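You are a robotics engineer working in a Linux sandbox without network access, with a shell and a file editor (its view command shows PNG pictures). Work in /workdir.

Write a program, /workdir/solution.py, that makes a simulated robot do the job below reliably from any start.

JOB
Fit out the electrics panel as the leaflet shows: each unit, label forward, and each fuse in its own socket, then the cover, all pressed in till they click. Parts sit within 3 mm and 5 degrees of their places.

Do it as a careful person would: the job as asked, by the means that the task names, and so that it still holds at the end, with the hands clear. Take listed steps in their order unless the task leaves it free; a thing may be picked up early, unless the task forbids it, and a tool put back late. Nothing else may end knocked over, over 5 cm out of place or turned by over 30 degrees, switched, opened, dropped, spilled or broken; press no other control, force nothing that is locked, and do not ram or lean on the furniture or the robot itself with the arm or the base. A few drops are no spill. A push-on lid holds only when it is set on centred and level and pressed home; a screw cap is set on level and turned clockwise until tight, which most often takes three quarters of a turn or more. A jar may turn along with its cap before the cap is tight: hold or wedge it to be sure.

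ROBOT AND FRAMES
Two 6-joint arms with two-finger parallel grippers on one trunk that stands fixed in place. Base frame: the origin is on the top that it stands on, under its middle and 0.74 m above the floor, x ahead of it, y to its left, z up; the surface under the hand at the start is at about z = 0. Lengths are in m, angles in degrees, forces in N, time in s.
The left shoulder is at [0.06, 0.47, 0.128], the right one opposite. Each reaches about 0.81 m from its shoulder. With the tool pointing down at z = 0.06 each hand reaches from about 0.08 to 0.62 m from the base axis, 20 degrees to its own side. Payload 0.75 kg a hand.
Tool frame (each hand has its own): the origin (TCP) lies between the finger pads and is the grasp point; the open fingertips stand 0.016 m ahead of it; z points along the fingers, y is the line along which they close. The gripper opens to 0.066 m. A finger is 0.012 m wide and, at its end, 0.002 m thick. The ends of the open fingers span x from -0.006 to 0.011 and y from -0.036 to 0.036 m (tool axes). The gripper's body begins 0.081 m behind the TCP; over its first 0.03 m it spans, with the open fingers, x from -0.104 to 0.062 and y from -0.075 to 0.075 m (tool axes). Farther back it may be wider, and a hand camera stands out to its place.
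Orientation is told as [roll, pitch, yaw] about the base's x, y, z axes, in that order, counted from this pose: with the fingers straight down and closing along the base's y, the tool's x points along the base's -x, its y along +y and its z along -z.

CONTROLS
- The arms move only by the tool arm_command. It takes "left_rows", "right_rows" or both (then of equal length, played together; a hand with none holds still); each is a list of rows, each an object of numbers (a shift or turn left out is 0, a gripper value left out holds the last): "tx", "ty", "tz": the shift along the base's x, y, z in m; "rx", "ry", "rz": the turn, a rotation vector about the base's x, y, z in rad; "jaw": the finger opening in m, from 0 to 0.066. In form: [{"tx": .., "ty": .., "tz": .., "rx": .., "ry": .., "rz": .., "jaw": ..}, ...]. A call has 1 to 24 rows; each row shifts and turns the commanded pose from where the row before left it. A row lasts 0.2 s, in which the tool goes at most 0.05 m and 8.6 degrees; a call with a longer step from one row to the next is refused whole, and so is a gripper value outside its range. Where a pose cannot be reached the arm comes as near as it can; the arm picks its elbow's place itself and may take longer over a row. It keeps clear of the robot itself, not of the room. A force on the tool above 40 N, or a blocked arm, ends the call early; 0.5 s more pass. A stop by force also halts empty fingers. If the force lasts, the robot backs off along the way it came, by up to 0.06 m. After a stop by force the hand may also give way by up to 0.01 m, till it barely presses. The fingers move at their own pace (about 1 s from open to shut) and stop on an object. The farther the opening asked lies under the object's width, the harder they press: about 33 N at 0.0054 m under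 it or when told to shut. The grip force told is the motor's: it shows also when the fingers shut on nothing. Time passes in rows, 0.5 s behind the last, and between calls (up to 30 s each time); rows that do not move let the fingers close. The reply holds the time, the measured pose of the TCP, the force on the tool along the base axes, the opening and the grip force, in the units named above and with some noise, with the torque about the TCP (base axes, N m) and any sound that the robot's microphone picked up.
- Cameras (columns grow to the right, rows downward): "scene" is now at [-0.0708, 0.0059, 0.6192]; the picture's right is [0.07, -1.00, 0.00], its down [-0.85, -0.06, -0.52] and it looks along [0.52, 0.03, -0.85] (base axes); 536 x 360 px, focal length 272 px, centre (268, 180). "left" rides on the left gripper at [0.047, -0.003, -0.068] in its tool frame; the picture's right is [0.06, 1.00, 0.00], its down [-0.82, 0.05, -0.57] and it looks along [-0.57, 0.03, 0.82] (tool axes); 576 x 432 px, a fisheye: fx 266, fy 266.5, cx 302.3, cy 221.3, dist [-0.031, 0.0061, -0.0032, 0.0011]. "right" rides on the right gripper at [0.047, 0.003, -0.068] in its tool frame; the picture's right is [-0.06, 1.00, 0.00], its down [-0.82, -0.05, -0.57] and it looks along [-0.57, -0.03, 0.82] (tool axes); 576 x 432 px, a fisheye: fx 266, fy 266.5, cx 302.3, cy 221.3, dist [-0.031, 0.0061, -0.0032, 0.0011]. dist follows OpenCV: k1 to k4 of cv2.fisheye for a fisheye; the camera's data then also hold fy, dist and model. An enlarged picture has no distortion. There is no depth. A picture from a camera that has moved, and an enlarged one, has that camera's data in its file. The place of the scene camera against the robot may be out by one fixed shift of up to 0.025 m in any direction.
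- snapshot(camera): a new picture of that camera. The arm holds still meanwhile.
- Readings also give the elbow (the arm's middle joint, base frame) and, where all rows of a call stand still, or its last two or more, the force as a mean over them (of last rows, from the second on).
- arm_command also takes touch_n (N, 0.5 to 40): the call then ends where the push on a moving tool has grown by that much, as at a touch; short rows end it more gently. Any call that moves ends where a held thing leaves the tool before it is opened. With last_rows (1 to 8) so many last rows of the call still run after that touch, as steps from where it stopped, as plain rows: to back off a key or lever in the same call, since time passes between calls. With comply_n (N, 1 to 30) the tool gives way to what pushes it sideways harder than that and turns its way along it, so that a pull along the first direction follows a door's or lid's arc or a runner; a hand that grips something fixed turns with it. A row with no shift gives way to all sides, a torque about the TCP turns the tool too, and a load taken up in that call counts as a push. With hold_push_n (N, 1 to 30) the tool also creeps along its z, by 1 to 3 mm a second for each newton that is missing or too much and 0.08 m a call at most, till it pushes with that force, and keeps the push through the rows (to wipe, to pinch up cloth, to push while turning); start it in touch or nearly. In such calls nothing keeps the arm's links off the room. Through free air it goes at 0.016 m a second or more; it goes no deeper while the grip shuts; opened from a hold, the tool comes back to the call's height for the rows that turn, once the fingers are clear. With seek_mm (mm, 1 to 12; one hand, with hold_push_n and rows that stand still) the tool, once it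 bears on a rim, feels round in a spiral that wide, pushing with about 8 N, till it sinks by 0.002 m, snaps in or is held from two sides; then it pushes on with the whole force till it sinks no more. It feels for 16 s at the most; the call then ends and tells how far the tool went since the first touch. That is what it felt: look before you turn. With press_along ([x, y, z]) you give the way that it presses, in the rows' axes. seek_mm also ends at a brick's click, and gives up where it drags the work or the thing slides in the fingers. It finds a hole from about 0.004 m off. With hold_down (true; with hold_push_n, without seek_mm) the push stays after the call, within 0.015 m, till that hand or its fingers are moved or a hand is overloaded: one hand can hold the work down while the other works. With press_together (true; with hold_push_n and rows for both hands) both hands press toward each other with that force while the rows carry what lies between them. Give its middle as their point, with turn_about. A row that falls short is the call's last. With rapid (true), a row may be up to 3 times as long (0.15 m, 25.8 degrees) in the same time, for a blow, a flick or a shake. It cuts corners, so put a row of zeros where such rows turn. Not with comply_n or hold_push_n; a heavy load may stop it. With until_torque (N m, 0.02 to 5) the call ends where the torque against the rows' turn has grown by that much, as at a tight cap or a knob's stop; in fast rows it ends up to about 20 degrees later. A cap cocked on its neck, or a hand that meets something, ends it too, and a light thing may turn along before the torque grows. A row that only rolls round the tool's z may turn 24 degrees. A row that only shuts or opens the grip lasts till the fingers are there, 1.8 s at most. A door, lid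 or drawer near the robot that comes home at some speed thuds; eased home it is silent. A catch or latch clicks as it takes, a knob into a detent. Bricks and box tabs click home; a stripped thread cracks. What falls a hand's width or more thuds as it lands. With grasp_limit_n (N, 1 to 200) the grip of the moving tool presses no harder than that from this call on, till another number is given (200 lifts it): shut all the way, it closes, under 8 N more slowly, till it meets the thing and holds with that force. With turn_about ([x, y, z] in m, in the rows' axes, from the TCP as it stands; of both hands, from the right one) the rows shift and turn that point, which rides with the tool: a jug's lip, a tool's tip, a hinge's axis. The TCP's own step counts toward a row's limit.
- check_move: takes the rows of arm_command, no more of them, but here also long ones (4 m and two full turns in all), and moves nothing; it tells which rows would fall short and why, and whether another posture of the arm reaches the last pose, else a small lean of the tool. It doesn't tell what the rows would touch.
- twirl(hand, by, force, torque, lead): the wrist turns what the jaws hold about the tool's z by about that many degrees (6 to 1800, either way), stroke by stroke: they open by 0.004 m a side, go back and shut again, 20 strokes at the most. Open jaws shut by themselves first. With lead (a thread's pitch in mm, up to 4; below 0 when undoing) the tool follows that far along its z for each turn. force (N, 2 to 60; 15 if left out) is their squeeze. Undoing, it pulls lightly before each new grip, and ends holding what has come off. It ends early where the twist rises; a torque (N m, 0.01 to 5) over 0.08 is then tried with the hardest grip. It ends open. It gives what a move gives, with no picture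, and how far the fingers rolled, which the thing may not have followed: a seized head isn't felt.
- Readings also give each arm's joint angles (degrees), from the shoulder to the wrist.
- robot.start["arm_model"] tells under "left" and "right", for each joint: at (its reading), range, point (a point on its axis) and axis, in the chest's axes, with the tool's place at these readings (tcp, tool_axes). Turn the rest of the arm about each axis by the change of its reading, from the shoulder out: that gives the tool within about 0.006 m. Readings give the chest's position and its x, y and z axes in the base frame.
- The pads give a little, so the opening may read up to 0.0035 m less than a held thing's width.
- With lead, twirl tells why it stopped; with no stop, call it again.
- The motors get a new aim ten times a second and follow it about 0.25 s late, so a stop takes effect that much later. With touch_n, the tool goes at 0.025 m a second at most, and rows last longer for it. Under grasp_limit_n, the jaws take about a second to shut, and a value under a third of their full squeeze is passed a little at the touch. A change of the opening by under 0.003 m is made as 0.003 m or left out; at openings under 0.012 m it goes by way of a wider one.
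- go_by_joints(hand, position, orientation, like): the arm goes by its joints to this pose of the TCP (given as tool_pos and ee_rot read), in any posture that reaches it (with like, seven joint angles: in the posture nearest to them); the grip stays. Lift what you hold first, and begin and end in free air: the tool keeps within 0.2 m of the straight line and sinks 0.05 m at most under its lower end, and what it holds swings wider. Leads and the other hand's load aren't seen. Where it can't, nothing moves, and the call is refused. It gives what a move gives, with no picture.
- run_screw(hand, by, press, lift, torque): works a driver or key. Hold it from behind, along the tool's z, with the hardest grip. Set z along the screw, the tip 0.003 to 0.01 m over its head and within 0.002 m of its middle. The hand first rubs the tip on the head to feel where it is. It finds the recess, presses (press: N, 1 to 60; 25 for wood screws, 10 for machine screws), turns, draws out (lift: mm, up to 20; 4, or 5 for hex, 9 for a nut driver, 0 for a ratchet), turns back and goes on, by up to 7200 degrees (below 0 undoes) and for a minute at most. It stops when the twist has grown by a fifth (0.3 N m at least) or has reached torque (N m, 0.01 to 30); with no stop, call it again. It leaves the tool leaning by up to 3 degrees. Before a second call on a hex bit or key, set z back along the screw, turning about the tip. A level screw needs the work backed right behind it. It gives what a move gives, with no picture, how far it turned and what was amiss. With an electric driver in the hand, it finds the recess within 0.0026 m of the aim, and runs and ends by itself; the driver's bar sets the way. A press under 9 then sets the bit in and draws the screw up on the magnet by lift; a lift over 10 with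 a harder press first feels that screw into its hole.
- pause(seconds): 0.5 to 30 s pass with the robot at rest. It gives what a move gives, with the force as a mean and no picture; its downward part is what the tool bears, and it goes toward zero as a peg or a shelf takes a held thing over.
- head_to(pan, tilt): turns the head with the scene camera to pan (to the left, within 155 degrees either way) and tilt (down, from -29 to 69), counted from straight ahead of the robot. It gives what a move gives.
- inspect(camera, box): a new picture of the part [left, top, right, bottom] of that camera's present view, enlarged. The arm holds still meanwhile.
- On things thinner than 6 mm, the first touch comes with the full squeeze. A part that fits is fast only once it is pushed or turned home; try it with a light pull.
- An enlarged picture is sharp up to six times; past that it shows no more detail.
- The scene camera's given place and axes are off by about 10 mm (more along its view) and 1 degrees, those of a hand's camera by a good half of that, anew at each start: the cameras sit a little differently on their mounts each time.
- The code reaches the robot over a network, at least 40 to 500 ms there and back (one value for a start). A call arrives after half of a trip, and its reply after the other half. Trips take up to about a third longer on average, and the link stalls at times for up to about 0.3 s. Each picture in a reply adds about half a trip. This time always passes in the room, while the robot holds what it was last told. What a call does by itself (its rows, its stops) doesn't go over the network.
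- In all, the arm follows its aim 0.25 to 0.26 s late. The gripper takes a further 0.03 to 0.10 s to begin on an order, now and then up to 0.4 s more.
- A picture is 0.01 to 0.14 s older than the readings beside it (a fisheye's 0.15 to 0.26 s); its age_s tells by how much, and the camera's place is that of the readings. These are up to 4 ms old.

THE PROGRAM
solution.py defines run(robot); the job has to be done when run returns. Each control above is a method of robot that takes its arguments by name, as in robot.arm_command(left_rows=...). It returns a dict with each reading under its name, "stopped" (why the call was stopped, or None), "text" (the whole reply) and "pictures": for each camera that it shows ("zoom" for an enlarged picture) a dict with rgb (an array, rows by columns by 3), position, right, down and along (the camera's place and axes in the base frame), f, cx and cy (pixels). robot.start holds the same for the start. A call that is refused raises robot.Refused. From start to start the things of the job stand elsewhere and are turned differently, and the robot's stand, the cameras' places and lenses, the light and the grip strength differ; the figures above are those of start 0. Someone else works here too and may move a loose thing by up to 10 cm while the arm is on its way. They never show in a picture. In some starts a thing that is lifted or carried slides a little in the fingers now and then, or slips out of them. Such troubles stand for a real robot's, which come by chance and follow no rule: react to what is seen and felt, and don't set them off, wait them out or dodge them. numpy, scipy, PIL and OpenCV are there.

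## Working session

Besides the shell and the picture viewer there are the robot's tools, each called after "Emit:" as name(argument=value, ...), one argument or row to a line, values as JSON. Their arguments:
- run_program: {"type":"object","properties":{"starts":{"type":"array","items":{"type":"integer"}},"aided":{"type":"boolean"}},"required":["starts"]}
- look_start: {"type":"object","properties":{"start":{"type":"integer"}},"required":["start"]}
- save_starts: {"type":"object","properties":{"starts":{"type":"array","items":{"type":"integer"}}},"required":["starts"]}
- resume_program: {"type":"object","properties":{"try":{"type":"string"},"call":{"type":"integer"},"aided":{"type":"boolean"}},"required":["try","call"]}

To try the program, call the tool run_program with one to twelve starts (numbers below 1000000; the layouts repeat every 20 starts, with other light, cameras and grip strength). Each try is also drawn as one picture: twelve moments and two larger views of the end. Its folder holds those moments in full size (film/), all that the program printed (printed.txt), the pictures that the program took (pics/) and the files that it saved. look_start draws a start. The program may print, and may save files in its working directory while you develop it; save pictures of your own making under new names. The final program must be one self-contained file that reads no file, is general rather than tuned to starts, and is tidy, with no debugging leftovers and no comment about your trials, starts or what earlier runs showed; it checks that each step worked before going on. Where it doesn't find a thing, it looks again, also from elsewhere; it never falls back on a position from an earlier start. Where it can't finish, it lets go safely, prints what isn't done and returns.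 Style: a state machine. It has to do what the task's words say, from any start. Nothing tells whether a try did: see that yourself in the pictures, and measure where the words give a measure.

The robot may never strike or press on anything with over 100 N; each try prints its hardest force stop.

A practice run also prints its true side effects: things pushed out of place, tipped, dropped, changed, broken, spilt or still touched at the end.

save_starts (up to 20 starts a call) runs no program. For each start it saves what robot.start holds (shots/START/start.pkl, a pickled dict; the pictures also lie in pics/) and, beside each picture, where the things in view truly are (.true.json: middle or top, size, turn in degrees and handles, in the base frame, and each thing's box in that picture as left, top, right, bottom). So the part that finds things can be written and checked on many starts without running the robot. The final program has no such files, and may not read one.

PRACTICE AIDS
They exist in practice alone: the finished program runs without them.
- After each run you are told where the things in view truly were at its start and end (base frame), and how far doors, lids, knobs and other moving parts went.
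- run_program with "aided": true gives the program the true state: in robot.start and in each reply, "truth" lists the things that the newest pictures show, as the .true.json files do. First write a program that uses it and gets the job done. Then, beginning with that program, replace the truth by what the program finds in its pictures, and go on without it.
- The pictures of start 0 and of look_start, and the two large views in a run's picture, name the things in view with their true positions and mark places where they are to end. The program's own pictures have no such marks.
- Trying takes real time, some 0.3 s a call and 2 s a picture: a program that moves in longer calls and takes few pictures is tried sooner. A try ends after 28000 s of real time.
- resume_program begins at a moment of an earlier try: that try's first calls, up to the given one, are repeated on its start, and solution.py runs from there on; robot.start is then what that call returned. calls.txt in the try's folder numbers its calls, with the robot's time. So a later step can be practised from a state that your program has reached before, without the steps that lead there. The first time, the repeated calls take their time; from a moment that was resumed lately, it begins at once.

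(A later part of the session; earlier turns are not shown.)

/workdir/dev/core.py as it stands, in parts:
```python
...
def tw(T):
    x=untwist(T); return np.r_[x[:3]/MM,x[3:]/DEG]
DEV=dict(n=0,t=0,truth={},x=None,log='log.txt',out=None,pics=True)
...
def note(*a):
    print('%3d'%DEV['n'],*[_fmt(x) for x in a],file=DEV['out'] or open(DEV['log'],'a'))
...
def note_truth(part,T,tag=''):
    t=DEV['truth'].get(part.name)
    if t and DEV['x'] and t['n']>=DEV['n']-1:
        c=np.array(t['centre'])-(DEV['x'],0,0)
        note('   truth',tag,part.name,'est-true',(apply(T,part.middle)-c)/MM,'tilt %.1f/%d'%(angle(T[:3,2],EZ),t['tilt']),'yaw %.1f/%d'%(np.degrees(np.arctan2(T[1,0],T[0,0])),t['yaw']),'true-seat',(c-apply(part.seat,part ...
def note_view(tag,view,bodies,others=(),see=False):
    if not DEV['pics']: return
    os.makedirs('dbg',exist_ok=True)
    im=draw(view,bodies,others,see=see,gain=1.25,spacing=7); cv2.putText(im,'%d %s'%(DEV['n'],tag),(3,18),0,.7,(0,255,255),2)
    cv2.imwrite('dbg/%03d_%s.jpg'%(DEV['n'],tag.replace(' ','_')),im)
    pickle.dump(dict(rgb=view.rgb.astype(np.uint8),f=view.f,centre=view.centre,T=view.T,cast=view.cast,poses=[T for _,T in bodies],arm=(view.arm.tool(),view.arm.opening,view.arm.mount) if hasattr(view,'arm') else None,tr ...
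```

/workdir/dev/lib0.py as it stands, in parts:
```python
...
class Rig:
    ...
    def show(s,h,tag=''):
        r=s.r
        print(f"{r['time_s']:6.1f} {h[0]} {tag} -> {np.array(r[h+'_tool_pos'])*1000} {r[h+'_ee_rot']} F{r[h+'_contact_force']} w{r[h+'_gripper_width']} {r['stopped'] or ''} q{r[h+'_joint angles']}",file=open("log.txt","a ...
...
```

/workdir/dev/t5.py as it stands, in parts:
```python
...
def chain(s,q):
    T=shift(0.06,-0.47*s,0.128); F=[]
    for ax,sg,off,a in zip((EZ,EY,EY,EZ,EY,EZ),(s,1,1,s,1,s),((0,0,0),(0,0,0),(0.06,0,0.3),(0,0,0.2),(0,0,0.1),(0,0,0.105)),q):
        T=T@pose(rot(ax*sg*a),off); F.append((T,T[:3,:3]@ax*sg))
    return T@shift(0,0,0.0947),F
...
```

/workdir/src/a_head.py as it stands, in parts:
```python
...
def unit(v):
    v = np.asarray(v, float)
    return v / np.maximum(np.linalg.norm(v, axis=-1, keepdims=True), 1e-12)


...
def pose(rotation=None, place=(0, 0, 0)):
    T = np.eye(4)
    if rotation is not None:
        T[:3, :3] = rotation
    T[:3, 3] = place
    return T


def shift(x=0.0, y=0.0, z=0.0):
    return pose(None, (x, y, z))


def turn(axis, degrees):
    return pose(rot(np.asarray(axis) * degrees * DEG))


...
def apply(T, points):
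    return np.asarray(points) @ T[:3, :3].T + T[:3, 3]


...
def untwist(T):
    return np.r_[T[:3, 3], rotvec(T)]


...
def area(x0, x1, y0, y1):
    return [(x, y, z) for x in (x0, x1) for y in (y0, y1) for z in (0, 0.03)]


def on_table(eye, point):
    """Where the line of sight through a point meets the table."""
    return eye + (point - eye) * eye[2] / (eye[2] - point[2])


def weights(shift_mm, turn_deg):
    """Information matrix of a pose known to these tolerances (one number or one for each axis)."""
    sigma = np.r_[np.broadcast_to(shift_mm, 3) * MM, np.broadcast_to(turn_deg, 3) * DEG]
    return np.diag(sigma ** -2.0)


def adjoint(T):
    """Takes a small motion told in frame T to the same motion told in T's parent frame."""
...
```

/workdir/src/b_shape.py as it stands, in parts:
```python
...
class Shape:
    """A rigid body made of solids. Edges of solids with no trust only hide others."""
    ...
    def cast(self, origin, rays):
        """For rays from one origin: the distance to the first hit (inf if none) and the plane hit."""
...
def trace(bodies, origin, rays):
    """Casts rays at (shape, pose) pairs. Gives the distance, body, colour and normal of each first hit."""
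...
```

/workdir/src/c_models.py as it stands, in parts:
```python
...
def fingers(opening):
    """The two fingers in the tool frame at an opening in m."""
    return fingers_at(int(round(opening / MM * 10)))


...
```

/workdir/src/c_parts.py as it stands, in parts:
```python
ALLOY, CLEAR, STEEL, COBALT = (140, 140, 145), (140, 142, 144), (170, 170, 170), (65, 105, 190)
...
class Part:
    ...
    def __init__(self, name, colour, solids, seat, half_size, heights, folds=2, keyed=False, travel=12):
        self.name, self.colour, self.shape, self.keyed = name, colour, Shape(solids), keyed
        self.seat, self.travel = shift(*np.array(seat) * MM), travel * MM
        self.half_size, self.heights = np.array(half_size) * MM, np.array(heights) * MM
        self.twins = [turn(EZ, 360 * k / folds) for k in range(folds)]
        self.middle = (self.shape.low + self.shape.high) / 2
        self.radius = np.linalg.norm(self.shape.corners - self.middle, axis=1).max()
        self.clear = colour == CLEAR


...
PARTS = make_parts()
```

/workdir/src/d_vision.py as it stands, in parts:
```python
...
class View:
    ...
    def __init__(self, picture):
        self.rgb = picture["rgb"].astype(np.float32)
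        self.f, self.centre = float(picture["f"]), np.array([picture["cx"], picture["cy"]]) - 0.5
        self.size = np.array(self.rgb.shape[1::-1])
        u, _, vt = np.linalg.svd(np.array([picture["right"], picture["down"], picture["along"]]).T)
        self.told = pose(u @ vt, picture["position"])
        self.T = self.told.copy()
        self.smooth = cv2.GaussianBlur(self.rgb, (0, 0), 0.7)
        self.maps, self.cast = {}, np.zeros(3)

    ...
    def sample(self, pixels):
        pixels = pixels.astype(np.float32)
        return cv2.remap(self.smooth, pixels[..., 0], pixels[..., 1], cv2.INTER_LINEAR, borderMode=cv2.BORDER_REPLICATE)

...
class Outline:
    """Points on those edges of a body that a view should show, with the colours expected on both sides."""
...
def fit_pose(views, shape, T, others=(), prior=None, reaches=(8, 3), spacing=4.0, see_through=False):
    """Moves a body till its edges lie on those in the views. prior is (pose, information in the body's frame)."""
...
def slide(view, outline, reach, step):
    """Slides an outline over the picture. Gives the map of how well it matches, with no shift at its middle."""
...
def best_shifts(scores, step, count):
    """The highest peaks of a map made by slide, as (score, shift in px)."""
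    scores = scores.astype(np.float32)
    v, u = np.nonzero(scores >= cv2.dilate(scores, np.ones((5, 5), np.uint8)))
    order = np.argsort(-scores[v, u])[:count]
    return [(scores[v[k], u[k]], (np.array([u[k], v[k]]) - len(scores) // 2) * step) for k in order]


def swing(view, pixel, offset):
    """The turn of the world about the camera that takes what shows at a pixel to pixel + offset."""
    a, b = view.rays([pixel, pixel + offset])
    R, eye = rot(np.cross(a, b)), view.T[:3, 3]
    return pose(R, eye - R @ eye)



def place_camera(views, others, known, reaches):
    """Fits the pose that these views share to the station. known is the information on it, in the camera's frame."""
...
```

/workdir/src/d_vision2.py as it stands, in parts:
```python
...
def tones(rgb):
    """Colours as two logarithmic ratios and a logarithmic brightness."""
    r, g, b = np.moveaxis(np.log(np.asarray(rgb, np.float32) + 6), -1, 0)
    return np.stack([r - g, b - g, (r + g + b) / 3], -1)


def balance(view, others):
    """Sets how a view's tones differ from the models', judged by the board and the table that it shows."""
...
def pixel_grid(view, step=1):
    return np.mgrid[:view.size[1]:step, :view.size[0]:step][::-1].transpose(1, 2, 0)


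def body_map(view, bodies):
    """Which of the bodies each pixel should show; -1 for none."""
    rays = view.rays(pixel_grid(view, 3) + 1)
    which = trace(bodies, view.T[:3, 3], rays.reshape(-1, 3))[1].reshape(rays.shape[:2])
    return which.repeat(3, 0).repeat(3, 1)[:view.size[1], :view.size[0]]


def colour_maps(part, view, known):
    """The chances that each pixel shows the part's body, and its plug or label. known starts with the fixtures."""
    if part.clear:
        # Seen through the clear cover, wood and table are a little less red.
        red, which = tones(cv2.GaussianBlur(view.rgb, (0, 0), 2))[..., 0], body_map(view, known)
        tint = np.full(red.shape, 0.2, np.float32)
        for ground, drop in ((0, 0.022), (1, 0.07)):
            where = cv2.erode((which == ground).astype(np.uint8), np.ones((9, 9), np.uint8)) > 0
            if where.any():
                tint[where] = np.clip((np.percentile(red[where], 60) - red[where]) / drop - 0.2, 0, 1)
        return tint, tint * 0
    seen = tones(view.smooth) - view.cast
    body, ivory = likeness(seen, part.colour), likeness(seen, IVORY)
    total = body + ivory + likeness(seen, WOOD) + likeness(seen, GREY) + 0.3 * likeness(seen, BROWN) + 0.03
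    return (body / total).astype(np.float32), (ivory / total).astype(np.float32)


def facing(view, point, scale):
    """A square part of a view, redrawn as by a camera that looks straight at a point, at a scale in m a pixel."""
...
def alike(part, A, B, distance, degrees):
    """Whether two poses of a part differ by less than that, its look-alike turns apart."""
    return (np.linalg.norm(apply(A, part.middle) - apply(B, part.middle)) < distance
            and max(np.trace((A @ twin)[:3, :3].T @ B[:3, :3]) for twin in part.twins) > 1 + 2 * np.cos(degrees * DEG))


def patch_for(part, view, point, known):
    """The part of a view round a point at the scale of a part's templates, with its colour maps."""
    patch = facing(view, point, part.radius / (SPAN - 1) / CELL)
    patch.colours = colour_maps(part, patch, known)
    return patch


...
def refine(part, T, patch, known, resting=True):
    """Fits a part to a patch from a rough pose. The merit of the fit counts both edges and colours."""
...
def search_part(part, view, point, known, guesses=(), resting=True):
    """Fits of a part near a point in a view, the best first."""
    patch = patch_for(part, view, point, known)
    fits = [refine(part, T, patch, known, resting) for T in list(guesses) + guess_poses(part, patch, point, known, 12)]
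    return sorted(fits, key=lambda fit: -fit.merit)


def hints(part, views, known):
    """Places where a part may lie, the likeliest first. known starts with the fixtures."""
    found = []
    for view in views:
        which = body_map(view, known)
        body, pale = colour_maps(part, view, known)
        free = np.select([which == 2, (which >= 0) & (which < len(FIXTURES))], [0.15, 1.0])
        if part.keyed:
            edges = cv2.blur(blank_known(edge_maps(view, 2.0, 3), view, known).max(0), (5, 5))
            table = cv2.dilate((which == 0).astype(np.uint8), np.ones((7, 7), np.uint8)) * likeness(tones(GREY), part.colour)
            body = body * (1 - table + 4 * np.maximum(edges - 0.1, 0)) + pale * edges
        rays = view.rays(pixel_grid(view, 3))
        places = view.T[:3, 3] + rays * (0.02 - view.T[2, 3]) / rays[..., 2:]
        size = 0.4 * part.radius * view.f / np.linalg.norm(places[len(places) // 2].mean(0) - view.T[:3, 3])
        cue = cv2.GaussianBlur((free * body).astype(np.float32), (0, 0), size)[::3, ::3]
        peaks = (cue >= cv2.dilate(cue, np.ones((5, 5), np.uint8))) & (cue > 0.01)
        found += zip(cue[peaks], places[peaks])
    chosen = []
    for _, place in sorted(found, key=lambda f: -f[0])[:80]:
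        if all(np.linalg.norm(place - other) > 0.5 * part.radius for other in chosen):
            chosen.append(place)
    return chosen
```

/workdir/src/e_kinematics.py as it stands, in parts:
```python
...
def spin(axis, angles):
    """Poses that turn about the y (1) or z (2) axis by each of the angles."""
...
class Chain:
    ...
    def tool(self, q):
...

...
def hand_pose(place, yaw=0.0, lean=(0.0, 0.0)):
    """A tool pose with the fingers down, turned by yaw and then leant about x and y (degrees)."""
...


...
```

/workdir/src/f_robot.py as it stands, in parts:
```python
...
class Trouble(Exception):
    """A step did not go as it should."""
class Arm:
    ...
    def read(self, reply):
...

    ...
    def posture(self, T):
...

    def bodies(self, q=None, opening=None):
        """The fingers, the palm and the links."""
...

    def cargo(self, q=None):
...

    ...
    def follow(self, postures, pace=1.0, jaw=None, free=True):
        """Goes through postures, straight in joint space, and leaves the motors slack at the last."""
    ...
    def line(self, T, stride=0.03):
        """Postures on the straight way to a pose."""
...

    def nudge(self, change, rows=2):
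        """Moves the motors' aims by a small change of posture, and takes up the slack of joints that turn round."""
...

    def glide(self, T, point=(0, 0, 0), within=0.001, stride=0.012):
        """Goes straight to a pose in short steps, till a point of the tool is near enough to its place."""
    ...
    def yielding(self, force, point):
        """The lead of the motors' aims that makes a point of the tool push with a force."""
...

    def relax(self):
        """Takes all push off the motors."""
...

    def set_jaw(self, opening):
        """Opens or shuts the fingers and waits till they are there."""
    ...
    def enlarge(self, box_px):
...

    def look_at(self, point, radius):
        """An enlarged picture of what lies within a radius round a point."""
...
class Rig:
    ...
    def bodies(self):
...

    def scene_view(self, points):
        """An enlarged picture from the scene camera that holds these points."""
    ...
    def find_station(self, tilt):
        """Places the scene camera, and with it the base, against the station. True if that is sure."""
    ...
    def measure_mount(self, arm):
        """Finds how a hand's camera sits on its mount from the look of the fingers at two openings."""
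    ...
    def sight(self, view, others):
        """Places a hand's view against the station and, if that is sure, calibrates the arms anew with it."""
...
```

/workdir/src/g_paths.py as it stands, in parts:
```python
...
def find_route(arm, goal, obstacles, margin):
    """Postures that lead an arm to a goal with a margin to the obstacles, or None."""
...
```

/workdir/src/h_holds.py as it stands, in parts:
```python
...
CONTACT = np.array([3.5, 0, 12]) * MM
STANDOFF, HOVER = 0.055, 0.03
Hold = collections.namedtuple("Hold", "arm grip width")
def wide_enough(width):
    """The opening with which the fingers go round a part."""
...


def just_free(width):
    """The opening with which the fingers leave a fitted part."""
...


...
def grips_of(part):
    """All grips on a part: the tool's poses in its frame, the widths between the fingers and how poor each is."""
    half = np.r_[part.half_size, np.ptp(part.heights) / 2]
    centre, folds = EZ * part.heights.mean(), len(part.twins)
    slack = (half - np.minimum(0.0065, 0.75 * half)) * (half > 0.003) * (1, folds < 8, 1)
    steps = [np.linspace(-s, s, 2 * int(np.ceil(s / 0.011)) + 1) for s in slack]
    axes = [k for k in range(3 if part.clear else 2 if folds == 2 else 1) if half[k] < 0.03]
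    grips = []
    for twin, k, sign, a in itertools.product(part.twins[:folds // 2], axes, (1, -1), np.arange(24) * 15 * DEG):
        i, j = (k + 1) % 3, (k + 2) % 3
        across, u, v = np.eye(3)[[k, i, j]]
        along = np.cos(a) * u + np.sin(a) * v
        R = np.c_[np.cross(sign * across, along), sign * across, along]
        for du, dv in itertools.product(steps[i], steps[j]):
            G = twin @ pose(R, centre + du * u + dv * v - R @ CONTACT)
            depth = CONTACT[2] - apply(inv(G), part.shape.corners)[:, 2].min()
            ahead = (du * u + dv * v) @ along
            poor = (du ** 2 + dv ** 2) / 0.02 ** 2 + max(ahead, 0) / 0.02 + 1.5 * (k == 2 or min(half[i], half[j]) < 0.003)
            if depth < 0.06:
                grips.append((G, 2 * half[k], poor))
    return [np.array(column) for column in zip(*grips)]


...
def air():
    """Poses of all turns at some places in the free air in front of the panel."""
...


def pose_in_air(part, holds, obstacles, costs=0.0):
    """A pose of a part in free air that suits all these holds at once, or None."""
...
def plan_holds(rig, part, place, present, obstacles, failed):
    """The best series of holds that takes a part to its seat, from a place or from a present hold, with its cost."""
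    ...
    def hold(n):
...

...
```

```bash
cd /workdir; cat > src/d_vision3.py <<'E'


def find_leaflet(view):
    """The pose of the leaflet, which stands behind the station."""
    fits = []
    for x, y in itertools.product((0.14, 0.19), (-0.12, 0, 0.12)):
        outline = Outline(view, LEAFLET, shift(x, y), FIXTURES, 3)
        for _, offset in best_shifts(slide(view, outline, 24, 2), 2, 3):
            T = shift(*on_table(view.T[:3, 3], apply(swing(view, outline.pixels.mean(0), offset), (x, y, 0))))
            fit = fit_pose([view], LEAFLET, T, FIXTURES, (T, weights((30, 30, 0.5), (0.1, 2, 5))), (10, 5, 3))
            rim = Outline(view, LEAFLET, fit.T, FIXTURES, 3)
            step = (view.sample((rim.pixels + 2 * rim.normal)[None]) - view.sample((rim.pixels - 2 * rim.normal)[None]))[0]
            paler = (step * unit(rim.sides[:, 1] - rim.sides[:, 0])).sum(1)
            fits.append((fit.score + np.clip(paler / 80, 0, 1).mean(), fit.T))
    return max(fits, key=lambda f: f[0])[1]


def nearest_twin(part, T, like):
    """Of the poses of a part whose body looks as at T, the one that is most like another pose."""
    R = like[:3, :3].T @ T[:3, :3]
    if part.round:
        return T @ spin(2, np.arctan2(R[0, 1] - R[1, 0], R[0, 0] + R[1, 1]))
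    turns = part.twins + [twin @ part.flip for twin in part.twins if part.clear]
    return T @ max(turns, key=lambda twin: np.trace(R @ twin[:3, :3]))


def find_key(part, T, view, known):
    """Which way a unit's key and label point, by where pale pixels show. Gives its pose and how clear that is."""
    patch = patch_for(part, view, apply(T, part.middle), known)
    eye, pixels = patch.T[:3, 3], pixel_grid(patch, 2).reshape(-1, 2)
    rays, seen = patch.rays(pixels), tones(patch.smooth)[::2, ::2].reshape(-1, 3)
    free = trace(known, eye, rays)[0] > np.linalg.norm(apply(T, part.middle) - eye) + part.radius
    fits = [refine(part, T @ twin, patch, known, False) for twin in part.twins] if part.round else []
    poses = [fit.T for fit in fits] or [T @ twin for twin in part.twins]
    hits = [trace([(part.shape, P)], eye, rays) for P in poses]
    body = np.array([(colour == part.colour).all(1) for _, _, colour, _ in hits]) & free
    pale = np.array([which == 0 for _, which, _, _ in hits]) & ~body & free
    if min(pale.all(0).sum(), body.all(0).sum()) < 20:
        return T, 0.0
    dark, light = (np.median(seen[where.all(0)], 0) for where in (body, pale))
    paleness = np.clip((seen - dark) @ (light - dark) / ((light - dark) @ (light - dark)), 0, 1) - 0.5
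    scores = (pale & body.any(0)) @ paleness
    best = scores.argmax()
    rivals = [k for k, P in enumerate(poses) if gap(P, poses[best])[1] > 45]
    margins = [(scores[best] - scores[k]) / (((pale[best] & body[k]) | (pale[k] & body[best])).sum() + 15) for k in rivals]
    note("key", part.name, scores, margins, dark, light)
    return poses[best], min(margins, default=0.0)
E
python - <<'E'
p='/workdir/src/c_parts.py'; s=open(p).read()
s=s.replace('''        self.clear = colour == CLEAR
''','''        self.clear, self.round = colour == CLEAR, folds > 4
        self.flip = shift(*self.middle) @ turn(EY, 180) @ shift(*-self.middle)
''')
open(p,'w').write(s)
p='/workdir/src/h_holds.py'; s=open(p).read()
s=s.replace('(1, folds < 8, 1)','(1, not part.round, 1)')
open(p,'w').write(s)
p='/workdir/src/d_vision2.py'; s=open(p).read()
s=s.replace('''def body_map(view, bodies):
    """Which of the bodies each pixel should show; -1 for none."""
    rays = view.rays(pixel_grid(view, 3) + 1)
    which = trace(bodies, view.T[:3, 3], rays.reshape(-1, 3))[1].reshape(rays.shape[:2])
    return which.repeat(3, 0).repeat(3, 1)[:view.size[1], :view.size[0]]
''','''def body_map(view, bodies):
    """Which of the bodies each pixel should show (-1 for none), and in what colour."""
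    rays = view.rays(pixel_grid(view, 3) + 1)
    maps = trace(bodies, view.T[:3, 3], rays.reshape(-1, 3))[1:3]
    return [m.reshape(rays.shape[:2] + m.shape[1:]).repeat(3, 0).repeat(3, 1)[:view.size[1], :view.size[0]] for m in maps]
''')
s=s.replace('''    if part.clear:
        # Seen through the clear cover, wood and table are a little less red.
        red, which = tones(cv2.GaussianBlur(view.rgb, (0, 0), 2))[..., 0], body_map(view, known)
''','''    which, colour = body_map(view, known)
    if part.clear:
        # Seen through the clear cover, wood and table are a little less red.
        red = tones(cv2.GaussianBlur(view.rgb, (0, 0), 2))[..., 0]
''')
s=s.replace('''    return (body / total).astype''','''    body *= 1 - cv2.dilate((np.abs(colour - part.colour).max(2) < 25).astype(np.uint8) * (which > 1), np.ones((5, 5), np.uint8))
    return (body / total).astype''')
s=s.replace("        which = body_map(view, known)\n","        which = body_map(view, known)[0]\n")
open(p,'w').write(s)
E
cat > src/i_job.py <<'E'


# ---------------------------------------------------------------- the job

State = enum.Enum("State", "SET_UP CHOOSE FIND PICK INSPECT HAND_OVER INSERT CHECK PRESS RECOVER FINISH DONE")
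SURE, LIKELY = 1.05, 0.65
ATTEMPTS = 8


class Job:
    """The state machine. Each state is a method of the same name that returns the next state."""

    def __init__(self, robot):
        self.rig = Rig(robot)
        self.room, self.places, self.fitted = [], {}, []
        self.todo, self.part = list(PARTS), None
        self.holds, self.failed, self.refuted = [], [], []
        self.attempts, self.key_known, self.clicked = 0, False, False

    def run(self):
        state = State.SET_UP
        while state is not State.DONE:
            note("=====", state.name, self.part and self.part.name, DEV["t"])
            try:
                state = getattr(self, state.name.lower())()
            except (Trouble, self.rig.robot.Refused) as trouble:
                note("TROUBLE", trouble)
                self.attempts += 1
                state = State.RECOVER if self.attempts < ATTEMPTS + 3 else State.DONE

    # ---- what is where

    @property
    def holder(self):
        return next((arm for arm in self.rig.arms if arm.part), None)

    def things(self, without=None):
        """The room and the parts in it."""
        return self.room + [(part.shape, T) for part, T in self.places.items() if part is not without]

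    def known(self, view, without):
        """All that may show in a view, but for one part."""
        arms = [arm.bodies()[:1] if arm is view.arm else arm.bodies() for arm in self.rig.arms]
        things = self.room + [(part.shape, T) for part, T in self.places.items() if part is not without and not part.clear]
        return things + arms[0] + arms[1]

    # ---- moving

    def travel(self, arm, q, jaw=None):
        other = self.rig.other(arm)
        for margin in (0.018, 0.008):
            route = find_route(arm, q, self.things() + other.bodies() + other.cargo(), margin)
            if route:
                return arm.follow(route, 0.7 if arm.part else 1.0, jaw)
        raise Trouble(f"no way for the {arm.side} arm")

    def park(self, *arms):
        for arm in arms:
            if np.abs(arm.q - arm.rest).max() > 5 * DEG:
                self.travel(arm, arm.rest)

    def withdraw(self, arm, opening):
        """Lets go and draws the fingers back."""
        arm.relax()
        arm.set_jaw(opening)
        arm.part = None
        arm.follow(arm.line(arm.tool() @ shift(z=-STANDOFF), 0.012), 0.6)

    # ---- looking

    def calibrate_arm(self, arm):
        side = -arm.chain.sign
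        looks = (((0, 0.03, 0.04), 0, (0, 0), 0.22), ((0, 0.02, 0.04), -80, (-15, 0), 0.17), ((-0.01, 0, 0.04), 60, (-20, -10), 0.17),
                 ((0, 0, 0.04), -20, (-25, 20), 0.2), ((-0.02, 0.2, 0.02), -100, (0, 0), 0.22))
        sightings = 0
        for k, (target, yaw, lean, distance) in enumerate(looks):
            T = hand_pose((0, 0, 0), yaw * side, np.multiply(lean, (side, 1)))
            T[:3, 3] = np.multiply(target, (1, side, 1)) - apply(T @ arm.told_mount, distance * unit((0, -0.28, 1)))
            self.travel(arm, np.clip(arm.posture(T), JOINT_LOW, JOINT_HIGH))
            if k == 0:
                self.rig.measure_mount(arm)
            sightings += self.rig.sight(arm.enlarge(WIDE_BOX), arm.bodies()[:1])
        self.park(arm)
        if sightings < 3:
            raise Trouble(f"the {arm.side} camera doesn't find the panel")

    def zoom_on(self, part, point, guesses, cast):
        """The best fit of a part in an enlarged scene picture of a point."""
        view = self.rig.scene_view([point])
        view.cast, known = cast, self.known(view, part)
        fit = search_part(part, view, point, known, guesses)[0]
        if np.linalg.norm(apply(fit.T, part.middle) - point) > 0.4 * part.radius:
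            fit = search_part(part, view, apply(fit.T, part.middle), known, [fit.T])[0]
        note("zoom", part.name, fit.merit, apply(fit.T, part.middle) / MM)
        note_truth(part, fit.T)
        return fit

    def survey(self, parts):
        """Finds loose parts with the scene camera: first where they were last seen, then wherever one may lie."""
        overview = self.rig.scene_view(area(-0.24, 0.22, -0.38, 0.38))
        balance(overview, self.known(overview, None)[2:])
        tiles = []
        for part in parts:
            stands = [] if part.keyed or part.clear else [shift(*holder.corners.mean(0)[:2], 0.0195) for holder, _ in HOLDERS]
            guesses = [self.places.pop(part)] if part in self.places else []
            scored = [(refine(part, T, patch_for(part, overview, apply(T, part.middle), self.known(overview, part)), self.known(overview, part)), T)
                      for T in guesses + stands]
            note("overview", part.name, [f.merit for f, _ in scored])
            if guesses and part is not self.part and scored[0][0].merit > 0.75 and alike(part, scored[0][0].T, guesses[0], 0.006, 20):
                self.places[part] = guesses[0]
                continue
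            fits = [self.zoom_on(part, apply(T, part.middle), [T], overview.cast) for _, T in sorted(scored, key=lambda s: -s[0].merit)[:1]]
            if not fits or fits[0].merit < SURE - 0.15:
                tiles = tiles or [self.rig.scene_view(area(x, x + 0.26, y, y + 0.44)) for x in (-0.28, -0.04) for y in (-0.42, -0.02)]
                for tile in tiles:
                    tile.cast = overview.cast
                spots = [p for p in hints(part, tiles, self.known(overview, part))
                         if all(np.linalg.norm(p - wrong) > part.radius for other, wrong in self.refuted if other is part)]
                for point in spots[:8]:
                    fits.append(self.zoom_on(part, point, [], overview.cast))
                    if fits[-1].merit > SURE:
                        break
            best = max(fits, key=lambda fit: fit.merit, default=None)
            if best and best.merit > LIKELY:
                self.places[part] = best.T @ part.flip if part.clear and best.T[2, 2] < -0.5 else best.T

    def look_for(self, arm, expected, resting):
        """The pose of the part near an expected one, as an arm's camera sees it."""
        part, point = self.part, apply(expected, self.part.middle)
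        view = arm.look_at(point, 1.9 * part.radius)
        known = self.known(view, part)
        balance(view, known[2:])
        fits = search_part(part, view, point, known, [expected], resting)
        T = nearest_twin(part, fits[0].T, expected)
        note("look", arm.side, fits[0].merit, fits[0].score, tw(inv(expected) @ T))
        note_truth(part, T)
        note_view("look", view, [(part.shape, T)], known, part.clear)
        return T if fits[0].merit > LIKELY - 0.1 else None

    def measure_hold(self, arm):
        """Finds anew how the part sits between the fingers."""
        part = self.part
        if arm.opening < self.holds[0].width - 0.005 or arm.opening < 0.0008:
            arm.part = None
            raise Trouble(f"the {part.name} has left the fingers")
        T = arm.tool() @ arm.held
        view = arm.look_at(apply(T, part.middle), 1.3 * part.radius)
        known, A = self.known(view, part), adjoint(arm.held)
        loose = A.T @ weights((5, 0.7, 5), (1.5, 10, 1.5)) @ A
        fits = [fit_pose([view], part.shape, T, known, (T, loose), reaches, 5.0, part.clear) for reaches in ((36, 18, 9, 4, 3), (12, 6, 3))]
        fit = max(fits, key=lambda f: f.score)
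        T = nearest_twin(part, fit.T, T)
        note("hold", arm.side, [f.score for f in fits], fit.count, arm.opening / MM, tw(inv(arm.tool()) @ T @ inv(arm.held)), "sd", np.sqrt(np.diag(np.linalg.inv(fit.info + loose))) / np.r_[[MM] * 3, [DEG] * 3])
        note_truth(part, T)
        note_view("hold", view, [(part.shape, T), known[-7] if arm.side == "left" else known[-1]], (), part.clear)
        arm.held = inv(arm.tool()) @ T

    def read_key(self, arm):
        """Shows a unit's plug to the scene camera to see which way its key and label point."""
        part, eye = self.part, self.rig.scene_pose[:3, 3]
        towards = np.einsum("nji,nj->ni", air()[:, :3, :3], unit(eye - air()[:, :3, 3]))
        costs = np.where(towards[:, 2] < -0.6, 6 * (1 + towards[:, 2]), np.inf)
        hand = Shape(fingers(arm.opening).solids + PALM.solids)
        for corner in itertools.product((-0.012, 0.012), (-0.012, 0.012), [0.002]):
            costs[np.isfinite(hand.cast(apply(arm.held, corner), towards @ arm.held[:3, :3].T)[0])] = np.inf
        for _ in range(3):
            T = pose_in_air(part, [self.holds[0]._replace(grip=inv(arm.held))], self.things() + self.rig.other(arm).bodies(), costs)
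            if T is None:
                break
            self.travel(arm, arm.posture(T @ inv(arm.held)))
            self.measure_hold(arm)
            T = arm.tool() @ arm.held
            view = self.rig.scene_view([apply(T, part.middle)])
            known = self.known(view, part)
            fits = [fit for fit in search_part(part, view, apply(T, part.middle), known, [T], False) if alike(part, fit.T, T, 0.015, 20)]
            if fits:
                seen, margin = find_key(part, fits[0].T, view, known)
                note("show", fits[0].merit, margin, tw(inv(T) @ seen))
                note_truth(part, seen)
                note_view("show", facing(view, apply(T, part.middle), part.radius / 100), [(part.shape, seen)], known)
                if margin > 0.12:
                    arm.held = inv(arm.tool()) @ nearest_twin(part, T, seen)
                    self.key_known = True
                    return
            costs[towards @ unit(apply(inv(T), eye)) > np.cos(20 * DEG)] = np.inf
        raise Trouble(f"the key of the {part.name} doesn't show")

    def sight_seat(self, arm):
        """Where the part's seat lies by an arm's own readings, from a picture of the panel."""
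        view = arm.enlarge(WIDE_BOX)
        others = [(part.shape, self.places[part]) for part in self.fitted] + arm.bodies()[:1] + arm.cargo()
        fit = place_camera([view], others, weights(3, 1), (14, 8, 4, 2))
        note("seat", fit.score, fit.count, tw(inv(self.part.seat) @ view.T @ inv(fit.T) @ self.part.seat))
        if fit.score < 0.4:
            raise Trouble("the panel doesn't show")
        return view.T @ inv(fit.T) @ self.part.seat

    # ---- handling

    def plan(self):
        """Chooses the holds for the part, from where it lies or is held."""
        part, arm = self.part, self.holder
        options = []
        for twin in part.twins[:1] if part.keyed else part.twins:
            place = arm.tool() @ arm.held @ twin if arm else self.places[part] @ twin
            present = arm and Hold(arm, inv(arm.held @ twin), self.holds[0].width)
            cost, holds = plan_holds(self.rig, part, place, present, self.things(part), self.failed)
            options.append((cost + gap(place, part.seat)[1] / 120, holds, twin))
        _, holds, twin = min(options, key=lambda option: option[0])
        if not holds:
            raise Trouble(f"no way to hold the {part.name}")
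        self.holds = holds
        if arm:
            arm.held = arm.held @ twin
        else:
            self.places[part] = self.places[part] @ twin

    def grasp(self, hold, T, resting):
        """From the standoff, brings a hand onto the part at T and shuts it."""
        arm, grip, width = hold
        arm.follow(arm.line(T @ grip @ shift(z=-0.032)), jaw=max(wide_enough(width), 0.04))
        seen = self.look_for(arm, T, resting)
        if seen is None or not alike(self.part, seen, T, 0.008, 12):
            raise Trouble(f"the {self.part.name} isn't where it was")
        arm.set_jaw(wide_enough(width))
        arm.glide(seen @ grip, CONTACT)
        arm.set_jaw(0)
        note("grasp", arm.side, arm.opening / MM, width / MM, tw(inv(seen @ grip) @ arm.tool()))
        if not max(width - 0.005, 0.0008) < arm.opening < width + 0.003:
            self.failed.append(hold)
            raise Trouble(f"the fingers missed the {self.part.name}")
        held = inv(arm.tool()) @ seen
        return shift(y=-apply(held, apply(grip, CONTACT))[1]) @ held

    def push(self, arm, point, height):
        """Presses down with a point of the tool, harder and harder, till the part clicks home or sinks no more."""
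        start, force = arm.tool(), 0
        self.rig.heard, sunk, level = "", 0.0, arm.q
        for strength in (4, 8, 12, 16, 20, 24, 27, 30, 33):
            deeper = arm.posture(shift(z=-sunk) @ start)
            arm.nudge(deeper - level + arm.yielding((force - strength) * EZ, point))
            force, level = strength, deeper
            sunk = apply(start, point)[2] - apply(arm.tool(), point)[2]
            note("   push", strength, (height - sunk) / MM, arm.force, tw(inv(self.part.seat) @ arm.tool() @ inv(start) @ self.part.seat))
            self.clicked = "click" in self.rig.heard
            if self.clicked or arm.force[2] > 34 or (force >= 12 and height - sunk > self.part.travel - 0.002):
                break
        return height - sunk

    # ---- states

    def set_up(self):
        rig = self.rig
        for arm in rig.arms:
            arm.follow([arm.rest])
        if not any(rig.find_station(tilt) for tilt in (50, 56, 44)):
            raise Trouble("the panel isn't in sight")
        self.room = FIXTURES + [(LEAFLET, find_leaflet(rig.scene))] + [(shape, rig.base) for shape in TRUNK]
        note("leaflet", tw(self.room[-4][1]))
        for arm in rig.arms:
            self.calibrate_arm(arm)
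        self.room[-len(TRUNK):] = [(shape, rig.base) for shape in TRUNK]
        return State.CHOOSE

    def choose(self):
        if not self.todo:
            return State.FINISH
        self.part, self.attempts, self.failed = self.todo.pop(0), 0, []
        return State.FIND

    def find(self):
        self.park(*self.rig.arms)
        self.survey([self.part] + self.todo)
        if self.part not in self.places:
            raise Trouble(f"the {self.part.name} isn't in sight")
        self.key_known = not self.part.keyed
        return State.PICK

    def pick(self):
        part = self.part
        for _ in range(3):
            self.plan()
            arm, grip, _ = self.holds[0]
            expected = self.places[part]
            self.park(self.rig.other(arm))
            self.travel(arm, arm.posture(expected @ grip @ shift(z=-STANDOFF - 0.015)), OPEN)
            seen = self.look_for(arm, expected, True)
            if seen is None:
                self.refuted.append((part, apply(self.places.pop(part), part.middle)))
                raise Trouble(f"the {part.name} isn't where it seemed to be")
            self.places[part] = seen
            if alike(part, seen, expected, 0.008, 8):
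                break
        arm.part, arm.held = part, self.grasp(self.holds[0], seen, True)
        del self.places[part]
        arm.follow(arm.line(shift(z=0.045) @ arm.tool(), 0.012), 0.5)
        return State.INSPECT

    def inspect(self):
        arm = self.holder
        self.measure_hold(arm)
        if not self.key_known:
            self.read_key(arm)
        self.plan()
        return State.INSERT if len(self.holds) == 1 else State.HAND_OVER

    def hand_over(self):
        part, (giver, _, width), hold = self.part, *self.holds[:2]
        taker = hold.arm
        meeting = pose_in_air(part, self.holds[:2], self.things())
        if meeting is None:
            raise Trouble("the hands can't meet")
        self.travel(giver, giver.posture(meeting @ inv(giver.held)))
        self.measure_hold(giver)
        expected = giver.tool() @ giver.held
        self.travel(taker, taker.posture(expected @ hold.grip @ shift(z=-STANDOFF - 0.015)), OPEN)
        seen = self.look_for(taker, expected, False)
        if seen is None or not alike(part, seen, expected, 0.02, 15):
            self.failed.append(hold)
            raise Trouble(f"the {taker.side} camera doesn't find the {part.name}")
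        taker.part, taker.held = part, self.grasp(hold, seen, False)
        self.holds = self.holds[1:]
        self.withdraw(giver, min(width + 0.02, OPEN))
        self.park(giver)
        self.key_known = not part.round
        return State.INSPECT

    def insert(self):
        part, arm = self.part, self.holder

        def over(height):
            return seat @ shift(z=height) @ inv(arm.held)

        def offset():
            return untwist(inv(seat) @ arm.tool() @ arm.held)

        seat = part.seat
        self.travel(arm, arm.posture(over(part.travel + HOVER)))
        for k, height in enumerate((0.012, 0.005, 0.004, 0.004, 0.004)):
            self.measure_hold(arm)
            seat = self.sight_seat(arm)
            note("align", offset() / np.r_[[MM] * 3, [DEG] * 3])
            if k >= 2 and np.hypot(*offset()[:2]) < 0.0006 and np.linalg.norm(offset()[3:]) < 1.2 * DEG:
                break
            arm.glide(over(part.travel + height), arm.held[:3, 3], 0.0004)
        note_scene(self.rig, part.seat[:3, 3])
        for height in np.arange(part.travel + 0.002, -0.001, -0.002):
            arm.nudge(arm.posture(over(height)) - (arm.q if height > part.travel - 0.001 else arm.posture(over(height + 0.002))))
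            note("   enter", height / MM, offset() / np.r_[[MM] * 3, [DEG] * 3], arm.force)
            if offset()[2] > height + 0.003:
                break
        left = self.push(arm, arm.held[:3, 3], offset()[2])
        note_scene(self.rig, part.seat[:3, 3])
        if left > part.travel - 0.002:
            raise Trouble(f"the {part.name} missed its socket")
        self.places[part] = part.seat
        self.withdraw(arm, min(just_free(self.holds[0].width), OPEN))
        return State.CHECK

    def check(self):
        part, arm = self.part, self.holds[0].arm
        arm.set_jaw(OPEN)
        seat = self.sight_seat(arm)
        view = arm.look_at(apply(seat, part.middle), 1.5 * part.radius)
        view.T = part.seat @ inv(seat) @ view.T
        fit = fit_pose([view], part.shape, part.seat, self.known(view, part), (part.seat, weights((1, 1, 4), 2)), (24, 12, 6, 3), 5.0, part.clear)
        note("check", self.clicked, fit.score, tw(inv(part.seat) @ fit.T))
        note_truth(part, fit.T)
        note_view("check", view, [(part.shape, fit.T)], self.known(view, part), part.clear)
        self.fitted.append(part)
        return State.CHOOSE

    def recover(self):
        for arm in self.rig.arms:
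            if arm.part:
                arm.relax()
                arm.follow(arm.line(shift(z=0.03) @ arm.tool(), 0.012), 0.5)
            elif arm.opening < 0.06:
                self.withdraw(arm, min(arm.opening + 0.015, OPEN))
        if self.attempts >= 3:
            return State.DONE
        return State.INSPECT if self.holder else State.FIND

    def finish(self):
        self.park(*self.rig.arms)
        return State.DONE


def run(robot):
    Job(robot).run()
E
cat >> dev/core.py <<'E'
def note_scene(rig,p):
    if not DEV['pics']: return
    v=rig.scene_view([p]); note_view('scene',v,[])
E
sed -i 's/        self.maps, self.cast = {}, np.zeros(3)/        self.maps, self.cast, self.arm = {}, np.zeros(3), None/' src/d_vision.py
sed -i "s/if hasattr(view,'arm') else None/if view.arm else None/" dev/core.py
cat > dev/devsol.py <<'E'
import sys; sys.path.insert(0,'/workdir/dev')
import core
def run(robot):
    try: core.run(robot)
    except Exception:
        import traceback; core.note(traceback.format_exc()); print(traceback.format_exc()[-600:])
E
cp dev/devsol.py solution.py; cd dev; python -c "import core"
```

```text
(no output)
```

Emit:
run_program(
  starts=[0],
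  aided=true,
)

```text
start 0: the program ran to its end; ended at 1146 s after 622 calls; force stops 1, the hardest at 40 N; side effects: none; picture: runs/014_start0/film.png
truly, at the start (base frame, m): ignition unit middle [0.422, -0.261, 0.026], turned 123.0 degrees; voltage regulator middle [0.215, -0.098, 0.026], turned 97.0 degrees; starter relay middle [0.207, 0.067, 0.028], turned -159.0 degrees; flasher relay middle [0.282, -0.262, 0.029], turned 155.0 degrees; red fuse middle [0.264, -0.16, 0.029], turned -90.0 degrees; blue fuse middle [0.329, 0.165, 0.029], turned -90.0 degrees; yellow fuse middle [0.264, -0.205, 0.029], turned -90.0 degrees; fuse cover middle [0.241, 0.252, 0.026], turned -76.0 degrees; electrics panel middle [0.345, 0.0, 0.034], turned -90.0 degrees; electrics board middle [0.344, 0.0, 0.014], turned -90.0 degrees; electrics leaflet middle [0.611, -0.107, 0.133], turned -90.0 degrees
truly, at the end (base frame, m): ignition unit middle [0.374, 0.063, 0.069], turned -89.0 degrees; voltage regulator middle [0.375, -0.013, 0.067], turned -90.0 degrees; starter relay middle [0.375, -0.073, 0.061], turned -90.0 degrees; flasher relay middle [0.318, 0.068, 0.063], turned -91.0 degrees; red fuse middle [0.264, -0.16, 0.029], turned -90.0 degrees; blue fuse middle [0.329, 0.165, 0.029], turned -90.0 degrees; yellow fuse middle [0.264, -0.205, 0.029], turned -90.0 degrees; fuse cover middle [0.241, 0.252, 0.026], turned -76.0 degrees; electrics panel middle [0.345, 0.0, 0.034], turned -90.0 degrees; electrics board middle [0.344, 0.0, 0.014], turned -90.0 degrees; electrics leaflet middle [0.611, -0.107, 0.133], turned -90.0 degrees
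```

```bash
cd /workdir/runs/014_start0; grep -v '^... sight\|glide' log.txt | cut -c1-230 | sed -n 1,125p
```

```text
  0 ===== SET_UP None 0
  1    TEXT left joints allow a turn about the tool's z of: [170.0, -170.0]
  2    TEXT right joints allow a turn about the tool's z of: [170.0, -170.0]
  5 station 0.82 [349 -9.21 0.00 0.00 0.00 0.72]
  5 leaflet [175 -108 0.48 -0.05 0.49 0.15]
  6    TEXT left joints allow a turn about the tool's z of: [230.0, -110.0]
  7    TEXT left joints allow a turn about the tool's z of: [230.0, -110.0]
  9    TEXT left joints allow a turn about the tool's z of: [230.0, -110.0]
 10 fingers left 1.60 [3.93 -0.80 -2.88 -0.25 -0.24 0.53]
 12    TEXT left joints allow a turn about the tool's z of: [140.0, -200.0]
 14    TEXT left joints allow a turn about the tool's z of: [290.0, -60.0]
 16    TEXT left joints allow a turn about the tool's z of: [180.0, -160.0]
 18    TEXT left joints allow a turn about the tool's z of: [110.0, -230.0]
 20    TEXT left joints allow a turn about the tool's z of: [170.0, -170.0]
 21    TEXT right joints allow a turn about the tool's z of: [110.0, -230.0]
 22    TEXT right joints allow a turn about the tool's z of: [110.0, -230.0]
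 24    TEXT right joints allow a turn about the tool's z of: [110.0, -230.0]
 25 fingers right 1.54 [1.98 -1.33 0.13 0.26 -0.07 -0.22]
 27    TEXT right joints allow a turn about the tool's z of: [200.0, -140.0]
 29    TEXT right joints allow a turn about the tool's z of: [50.0, -290.0]
 31    TEXT right joints allow a turn about the tool's z of: [150.0, -190.0]
 33    TEXT right joints allow a turn about the tool's z of: [230.0, -120.0]
 35    TEXT right joints allow a turn about the tool's z of: [170.0, -170.0]
 35 ===== CHOOSE None 94.20
 35 ===== FIND ignition unit 94.20
 36 overview ignition unit ()
 41 zoom ignition unit 1.42 [80 -263 23]
 41    truth  ignition unit est-true [2.75 -1.53 -2.79] tilt 89.6/90 yaw -86.2/123 true-seat [48 -323 -43]
 41 overview voltage regulator ()
 42 zoom voltage regulator 1.18 [-128 -98 23]
 42    truth  voltage regulator est-true [1.98 -0.14 -3.06] tilt 89.8/90 yaw -102.4/97 true-seat [-159 -84 -41]
 42 overview starter relay ()
 43 zoom starter relay 0.40 [-28 -582 19]
 43    truth  starter relay est-true [110 -649 -9.36] tilt 85.6/90 yaw -0.0/-159 true-seat [-167 141 -33]
 44 zoom starter relay 0.41 [2.89 -510 22]
 44    truth  starter relay est-true [140 -577 -5.74] tilt 49.9/90 yaw 28.8/-159 true-seat [-167 141 -33]
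 45 zoom starter relay 0.35 [183 -511 21]
 45    truth  starter relay est-true [321 -578 -7.38] tilt 50.1/90 yaw 175.5/-159 true-seat [-167 141 -33]
 46 zoom starter relay 0.34 [334 -512 20]
 46    truth  starter relay est-true [472 -579 -8.16] tilt 49.7/90 yaw 175.8/-159 true-seat [-167 141 -33]
 47 zoom starter relay 1.04 [-135 67 25]
 47    truth  starter relay est-true [2.60 0.29 -3.06] tilt 90.5/90 yaw -156.3/-159 true-seat [-167 141 -33]
 48 zoom starter relay 0.56 [-131 -95 39]
 48    truth  starter relay est-true [6.25 -162 11] tilt 44.7/90 yaw -90.8/-159 true-seat [-167 141 -33]
 49 zoom starter relay 0.56 [-64 -36 63]
 49    truth  starter relay est-true [73 -103 35] tilt 136.3/90 yaw 178.7/-159 true-seat [-167 141 -33]
 50 zoom starter relay 0.52 [-73 61 58]
 50    truth  starter relay est-true [64 -5.80 30] tilt 43.1/90 yaw 177.3/-159 true-seat [-167 141 -33]
 50 overview flasher relay ()
 51 zoom flasher relay 1.11 [-60 -264 26]
 51    truth  flasher relay est-true [2.13 -1.87 -2.81] tilt 89.7/90 yaw -25.5/155 true-seat [-36 -330 -34]
 51 overview red fuse (0.95 0.30 0.18)
 52 zoom red fuse 1.54 [-82 -159 32]
 52    truth  red fuse est-true [-1.09 0.80 3.46] tilt 1.0/0 yaw -0.2/-90 true-seat [-58 -150 -26]
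 52 overview blue fuse (0.12 1.03 0.12)
 53 zoom blue fuse 1.45 [-17 164 32]
 53    truth  blue fuse est-true [-1.38 -0.82 3.33] tilt 2.0/0 yaw -0.2/-90 true-seat [6.50 201 -26]
 53 overview yellow fuse (0.12 0.11 0.69)
 54 zoom yellow fuse 1.32 [-82 -204 32]
 54    truth  yellow fuse est-true [-1.13 1.01 3.39] tilt 0.3/0 yaw -179.6/-90 true-seat [-58 -143 -26]
 54 overview fuse cover ()
 55 zoom fuse cover 1.00 [-41 -532 46]
 55    truth  fuse cover est-true [62 -784 20] tilt 121.7/0 yaw 179.8/-76 true-seat [-81 288 -31]
 56 zoom fuse cover 0.49 [285 -517 27]
 56    truth  fuse cover est-true [388 -769 1.18] tilt 138.2/0 yaw 90.1/-76 true-seat [-81 288 -31]
 57 zoom fuse cover 1.28 [-106 250 31]
 57    truth  fuse cover est-true [-2.29 -2.21 5.20] tilt 2.5/0 yaw 13.7/-76 true-seat [-81 288 -31]
 57 ===== PICK ignition unit 94.20
 57 plan ignition unit 1.56 4 -0.26 -0.30 [0.08 0.00] ((right [-1.00 0.00 -0.00] [0.00 -1.00 0.00] [5.50 0.00 34]) (left [0.00 -0.00 -1.00] [1.00 0.00 0.00] [0.00 0.00 34]))
 58    TEXT right joints allow a turn about the tool's z of: [170.0, -170.0]
 59 look right 1.46 0.66 [0.25 -1.91 -0.97 -0.18 1.19 -0.52]
 59    truth  ignition unit est-true [0.94 -0.54 -1.95] tilt 88.4/90 yaw -139.7/123 true-seat [48 -323 -43]
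 60    TEXT right joints allow a turn about the tool's z of: [170.0, -170.0]
 61 look right 1.39 0.62 [1.28 -0.07 -0.21 -0.02 -1.28 -0.38]
 61    truth  ignition unit est-true [0.72 -0.62 -1.31] tilt 89.7/90 yaw -175.6/123 true-seat [48 -323 -43]
 62    TEXT right joints allow a turn about the tool's z of: [170.0, -170.0]
 63    TEXT right joints allow a turn about the tool's z of: [170.0, -170.0]
 64    TEXT right joints allow a turn about the tool's z of: [170.0, -170.0]
 65    TEXT right joints allow a turn about the tool's z of: [170.0, -170.0]
 66    TEXT right joints allow a turn about the tool's z of: [170.0, -170.0]
 67    TEXT right joints allow a turn about the tool's z of: [170.0, -170.0]
 68    TEXT right joints allow a turn about the tool's z of: [170.0, -170.0]
 68 grasp right 55.00 56.00 [0.06 0.18 -0.17 -0.27 0.34 0.17]
 69    TEXT right joints allow a turn about the tool's z of: [170.0, -170.0]
 69 ===== INSPECT ignition unit 182.40
 70 hold right (0.65 0.65) 294.20 55.00 [-0.56 -0.02 0.12 -0.21 0.25 0.03] sd [0.14 0.06 0.04 0.11 0.17 0.33]
 70    truth  ignition unit est-true [0.56 -0.26 -1.60] tilt 90.1/90 yaw 13.0/123 true-seat [50 -322 3.10]
 71    TEXT right joints allow a turn about the tool's z of: [120.0, -220.0]
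 72 hold right (0.68 0.68) 295.10 55.00 [-0.23 0.07 -0.01 0.18 0.59 -0.06] sd [0.14 0.06 0.04 0.11 0.17 0.31]
 72    truth  ignition unit est-true [-0.39 1.03 -0.46] tilt 138.6/138 yaw -49.9/52 true-seat [-140 -132 60]
 73 key ignition unit [1.70 -54] (0.43) [-0.34 0.46 4.74] [0.01 -0.02 5.47]
 73 show 1.43 0.43 [0.08 -0.17 4.78 -0.20 0.59 0.59]
 73    truth  ignition unit est-true [2.82 -0.19 -3.80] tilt 138.1/138 yaw -50.9/52 true-seat [-140 -132 60]
 73 plan ignition unit 1.74 2 0.00 -0.30 [0.00 0.00] ((right [-1.00 -0.00 0.01] [0.00 -1.00 0.00] [5.75 0.06 33]) (left [0.00 -0.00 -1.00] [1.00 0.00 0.00] [0.00 0.00 34]))
 73 ===== HAND_OVER ignition unit 188.50
 74    TEXT right joints allow a turn about the tool's z of: [250.0, -90.0]
 75    TEXT right joints allow a turn about the tool's z of: [280.0, -70.0]
 76 hold right (0.50 0.50) 294.40 55.00 [-0.22 0.12 0.26 0.24 0.93 -0.17] sd [0.14 0.06 0.04 0.10 0.18 0.27]
 76    truth  ignition unit est-true [-0.63 1.32 0.90] tilt 19.7/19 yaw -49.8/-143 true-seat [-179 7.00 61]
 77    TEXT left joints allow a turn about the tool's z of: [90.0, -250.0]
 78 look left 1.06 0.79 [0.01 -0.14 -3.05 0.29 1.83 0.32]
 78    truth  ignition unit est-true [-0.22 -0.54 -1.68] tilt 18.1/19 yaw -49.9/-143 true-seat [-179 7.00 61]
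 79    TEXT left joints allow a turn about the tool's z of: [90.0, -250.0]
 80 look left 0.92 0.72 [-0.20 -0.41 0.71 -0.44 0.52 -0.15]
 80    truth  ignition unit est-true [-0.34 -0.48 -0.96] tilt 18.0/19 yaw -50.1/-143 true-seat [-179 7.00 61]
 81    TEXT left joints allow a turn about the tool's z of: [90.0, -250.0]
 82    TEXT left joints allow a turn about the tool's z of: [90.0, -250.0]
 83    TEXT left joints allow a turn about the tool's z of: [90.0, -250.0]
 84    TEXT left joints allow a turn about the tool's z of: [90.0, -250.0]
 85    TEXT left joints allow a turn about the tool's z of: [90.0, -250.0]
 86    TEXT left joints allow a turn about the tool's z of: [90.0, -250.0]
 87    TEXT left joints allow a turn about the tool's z of: [90.0, -250.0]
 88    TEXT left joints allow a turn about the tool's z of: [90.0, -250.0]
 88 grasp left 23.20 24.00 [-0.56 0.25 0.79 -0.07 -0.21 0.10]
 89    TEXT right joints allow a turn about the tool's z of: [280.0, -70.0]
 90    TEXT right joints allow a turn about the tool's z of: [280.0, -70.0]
 91    TEXT right joints allow a turn about the tool's z of: [280.0, -70.0]
 92    TEXT right joints allow a turn about the tool's z of: [170.0, -170.0]
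 93    TEXT right joints allow a turn about the tool's z of: [170.0, -170.0]
 93 ===== INSPECT ignition unit 236.80
 94 hold left (0.50 0.50) 234.60 23.20 [-0.38 -0.24 -0.09 -1.04 0.13 -0.10] sd [0.19 0.08 0.08 0.11 0.21 0.09]
 94    truth  ignition unit est-true [-0.02 -1.03 -1.06] tilt 18.4/19 yaw -49.8/-143 true-seat [-179 8.00 59]
 94 plan ignition unit -0.30 1 0.00 -0.30 [0.00] ((left [-0.02 -0.01 -1.00] [1.00 -0.00 -0.02] [0.02 -0.25 33]))
 94 ===== INSERT ignition unit 236.80
 95    TEXT left joints allow a turn about the tool's z of: [130.0, -210.0]
```

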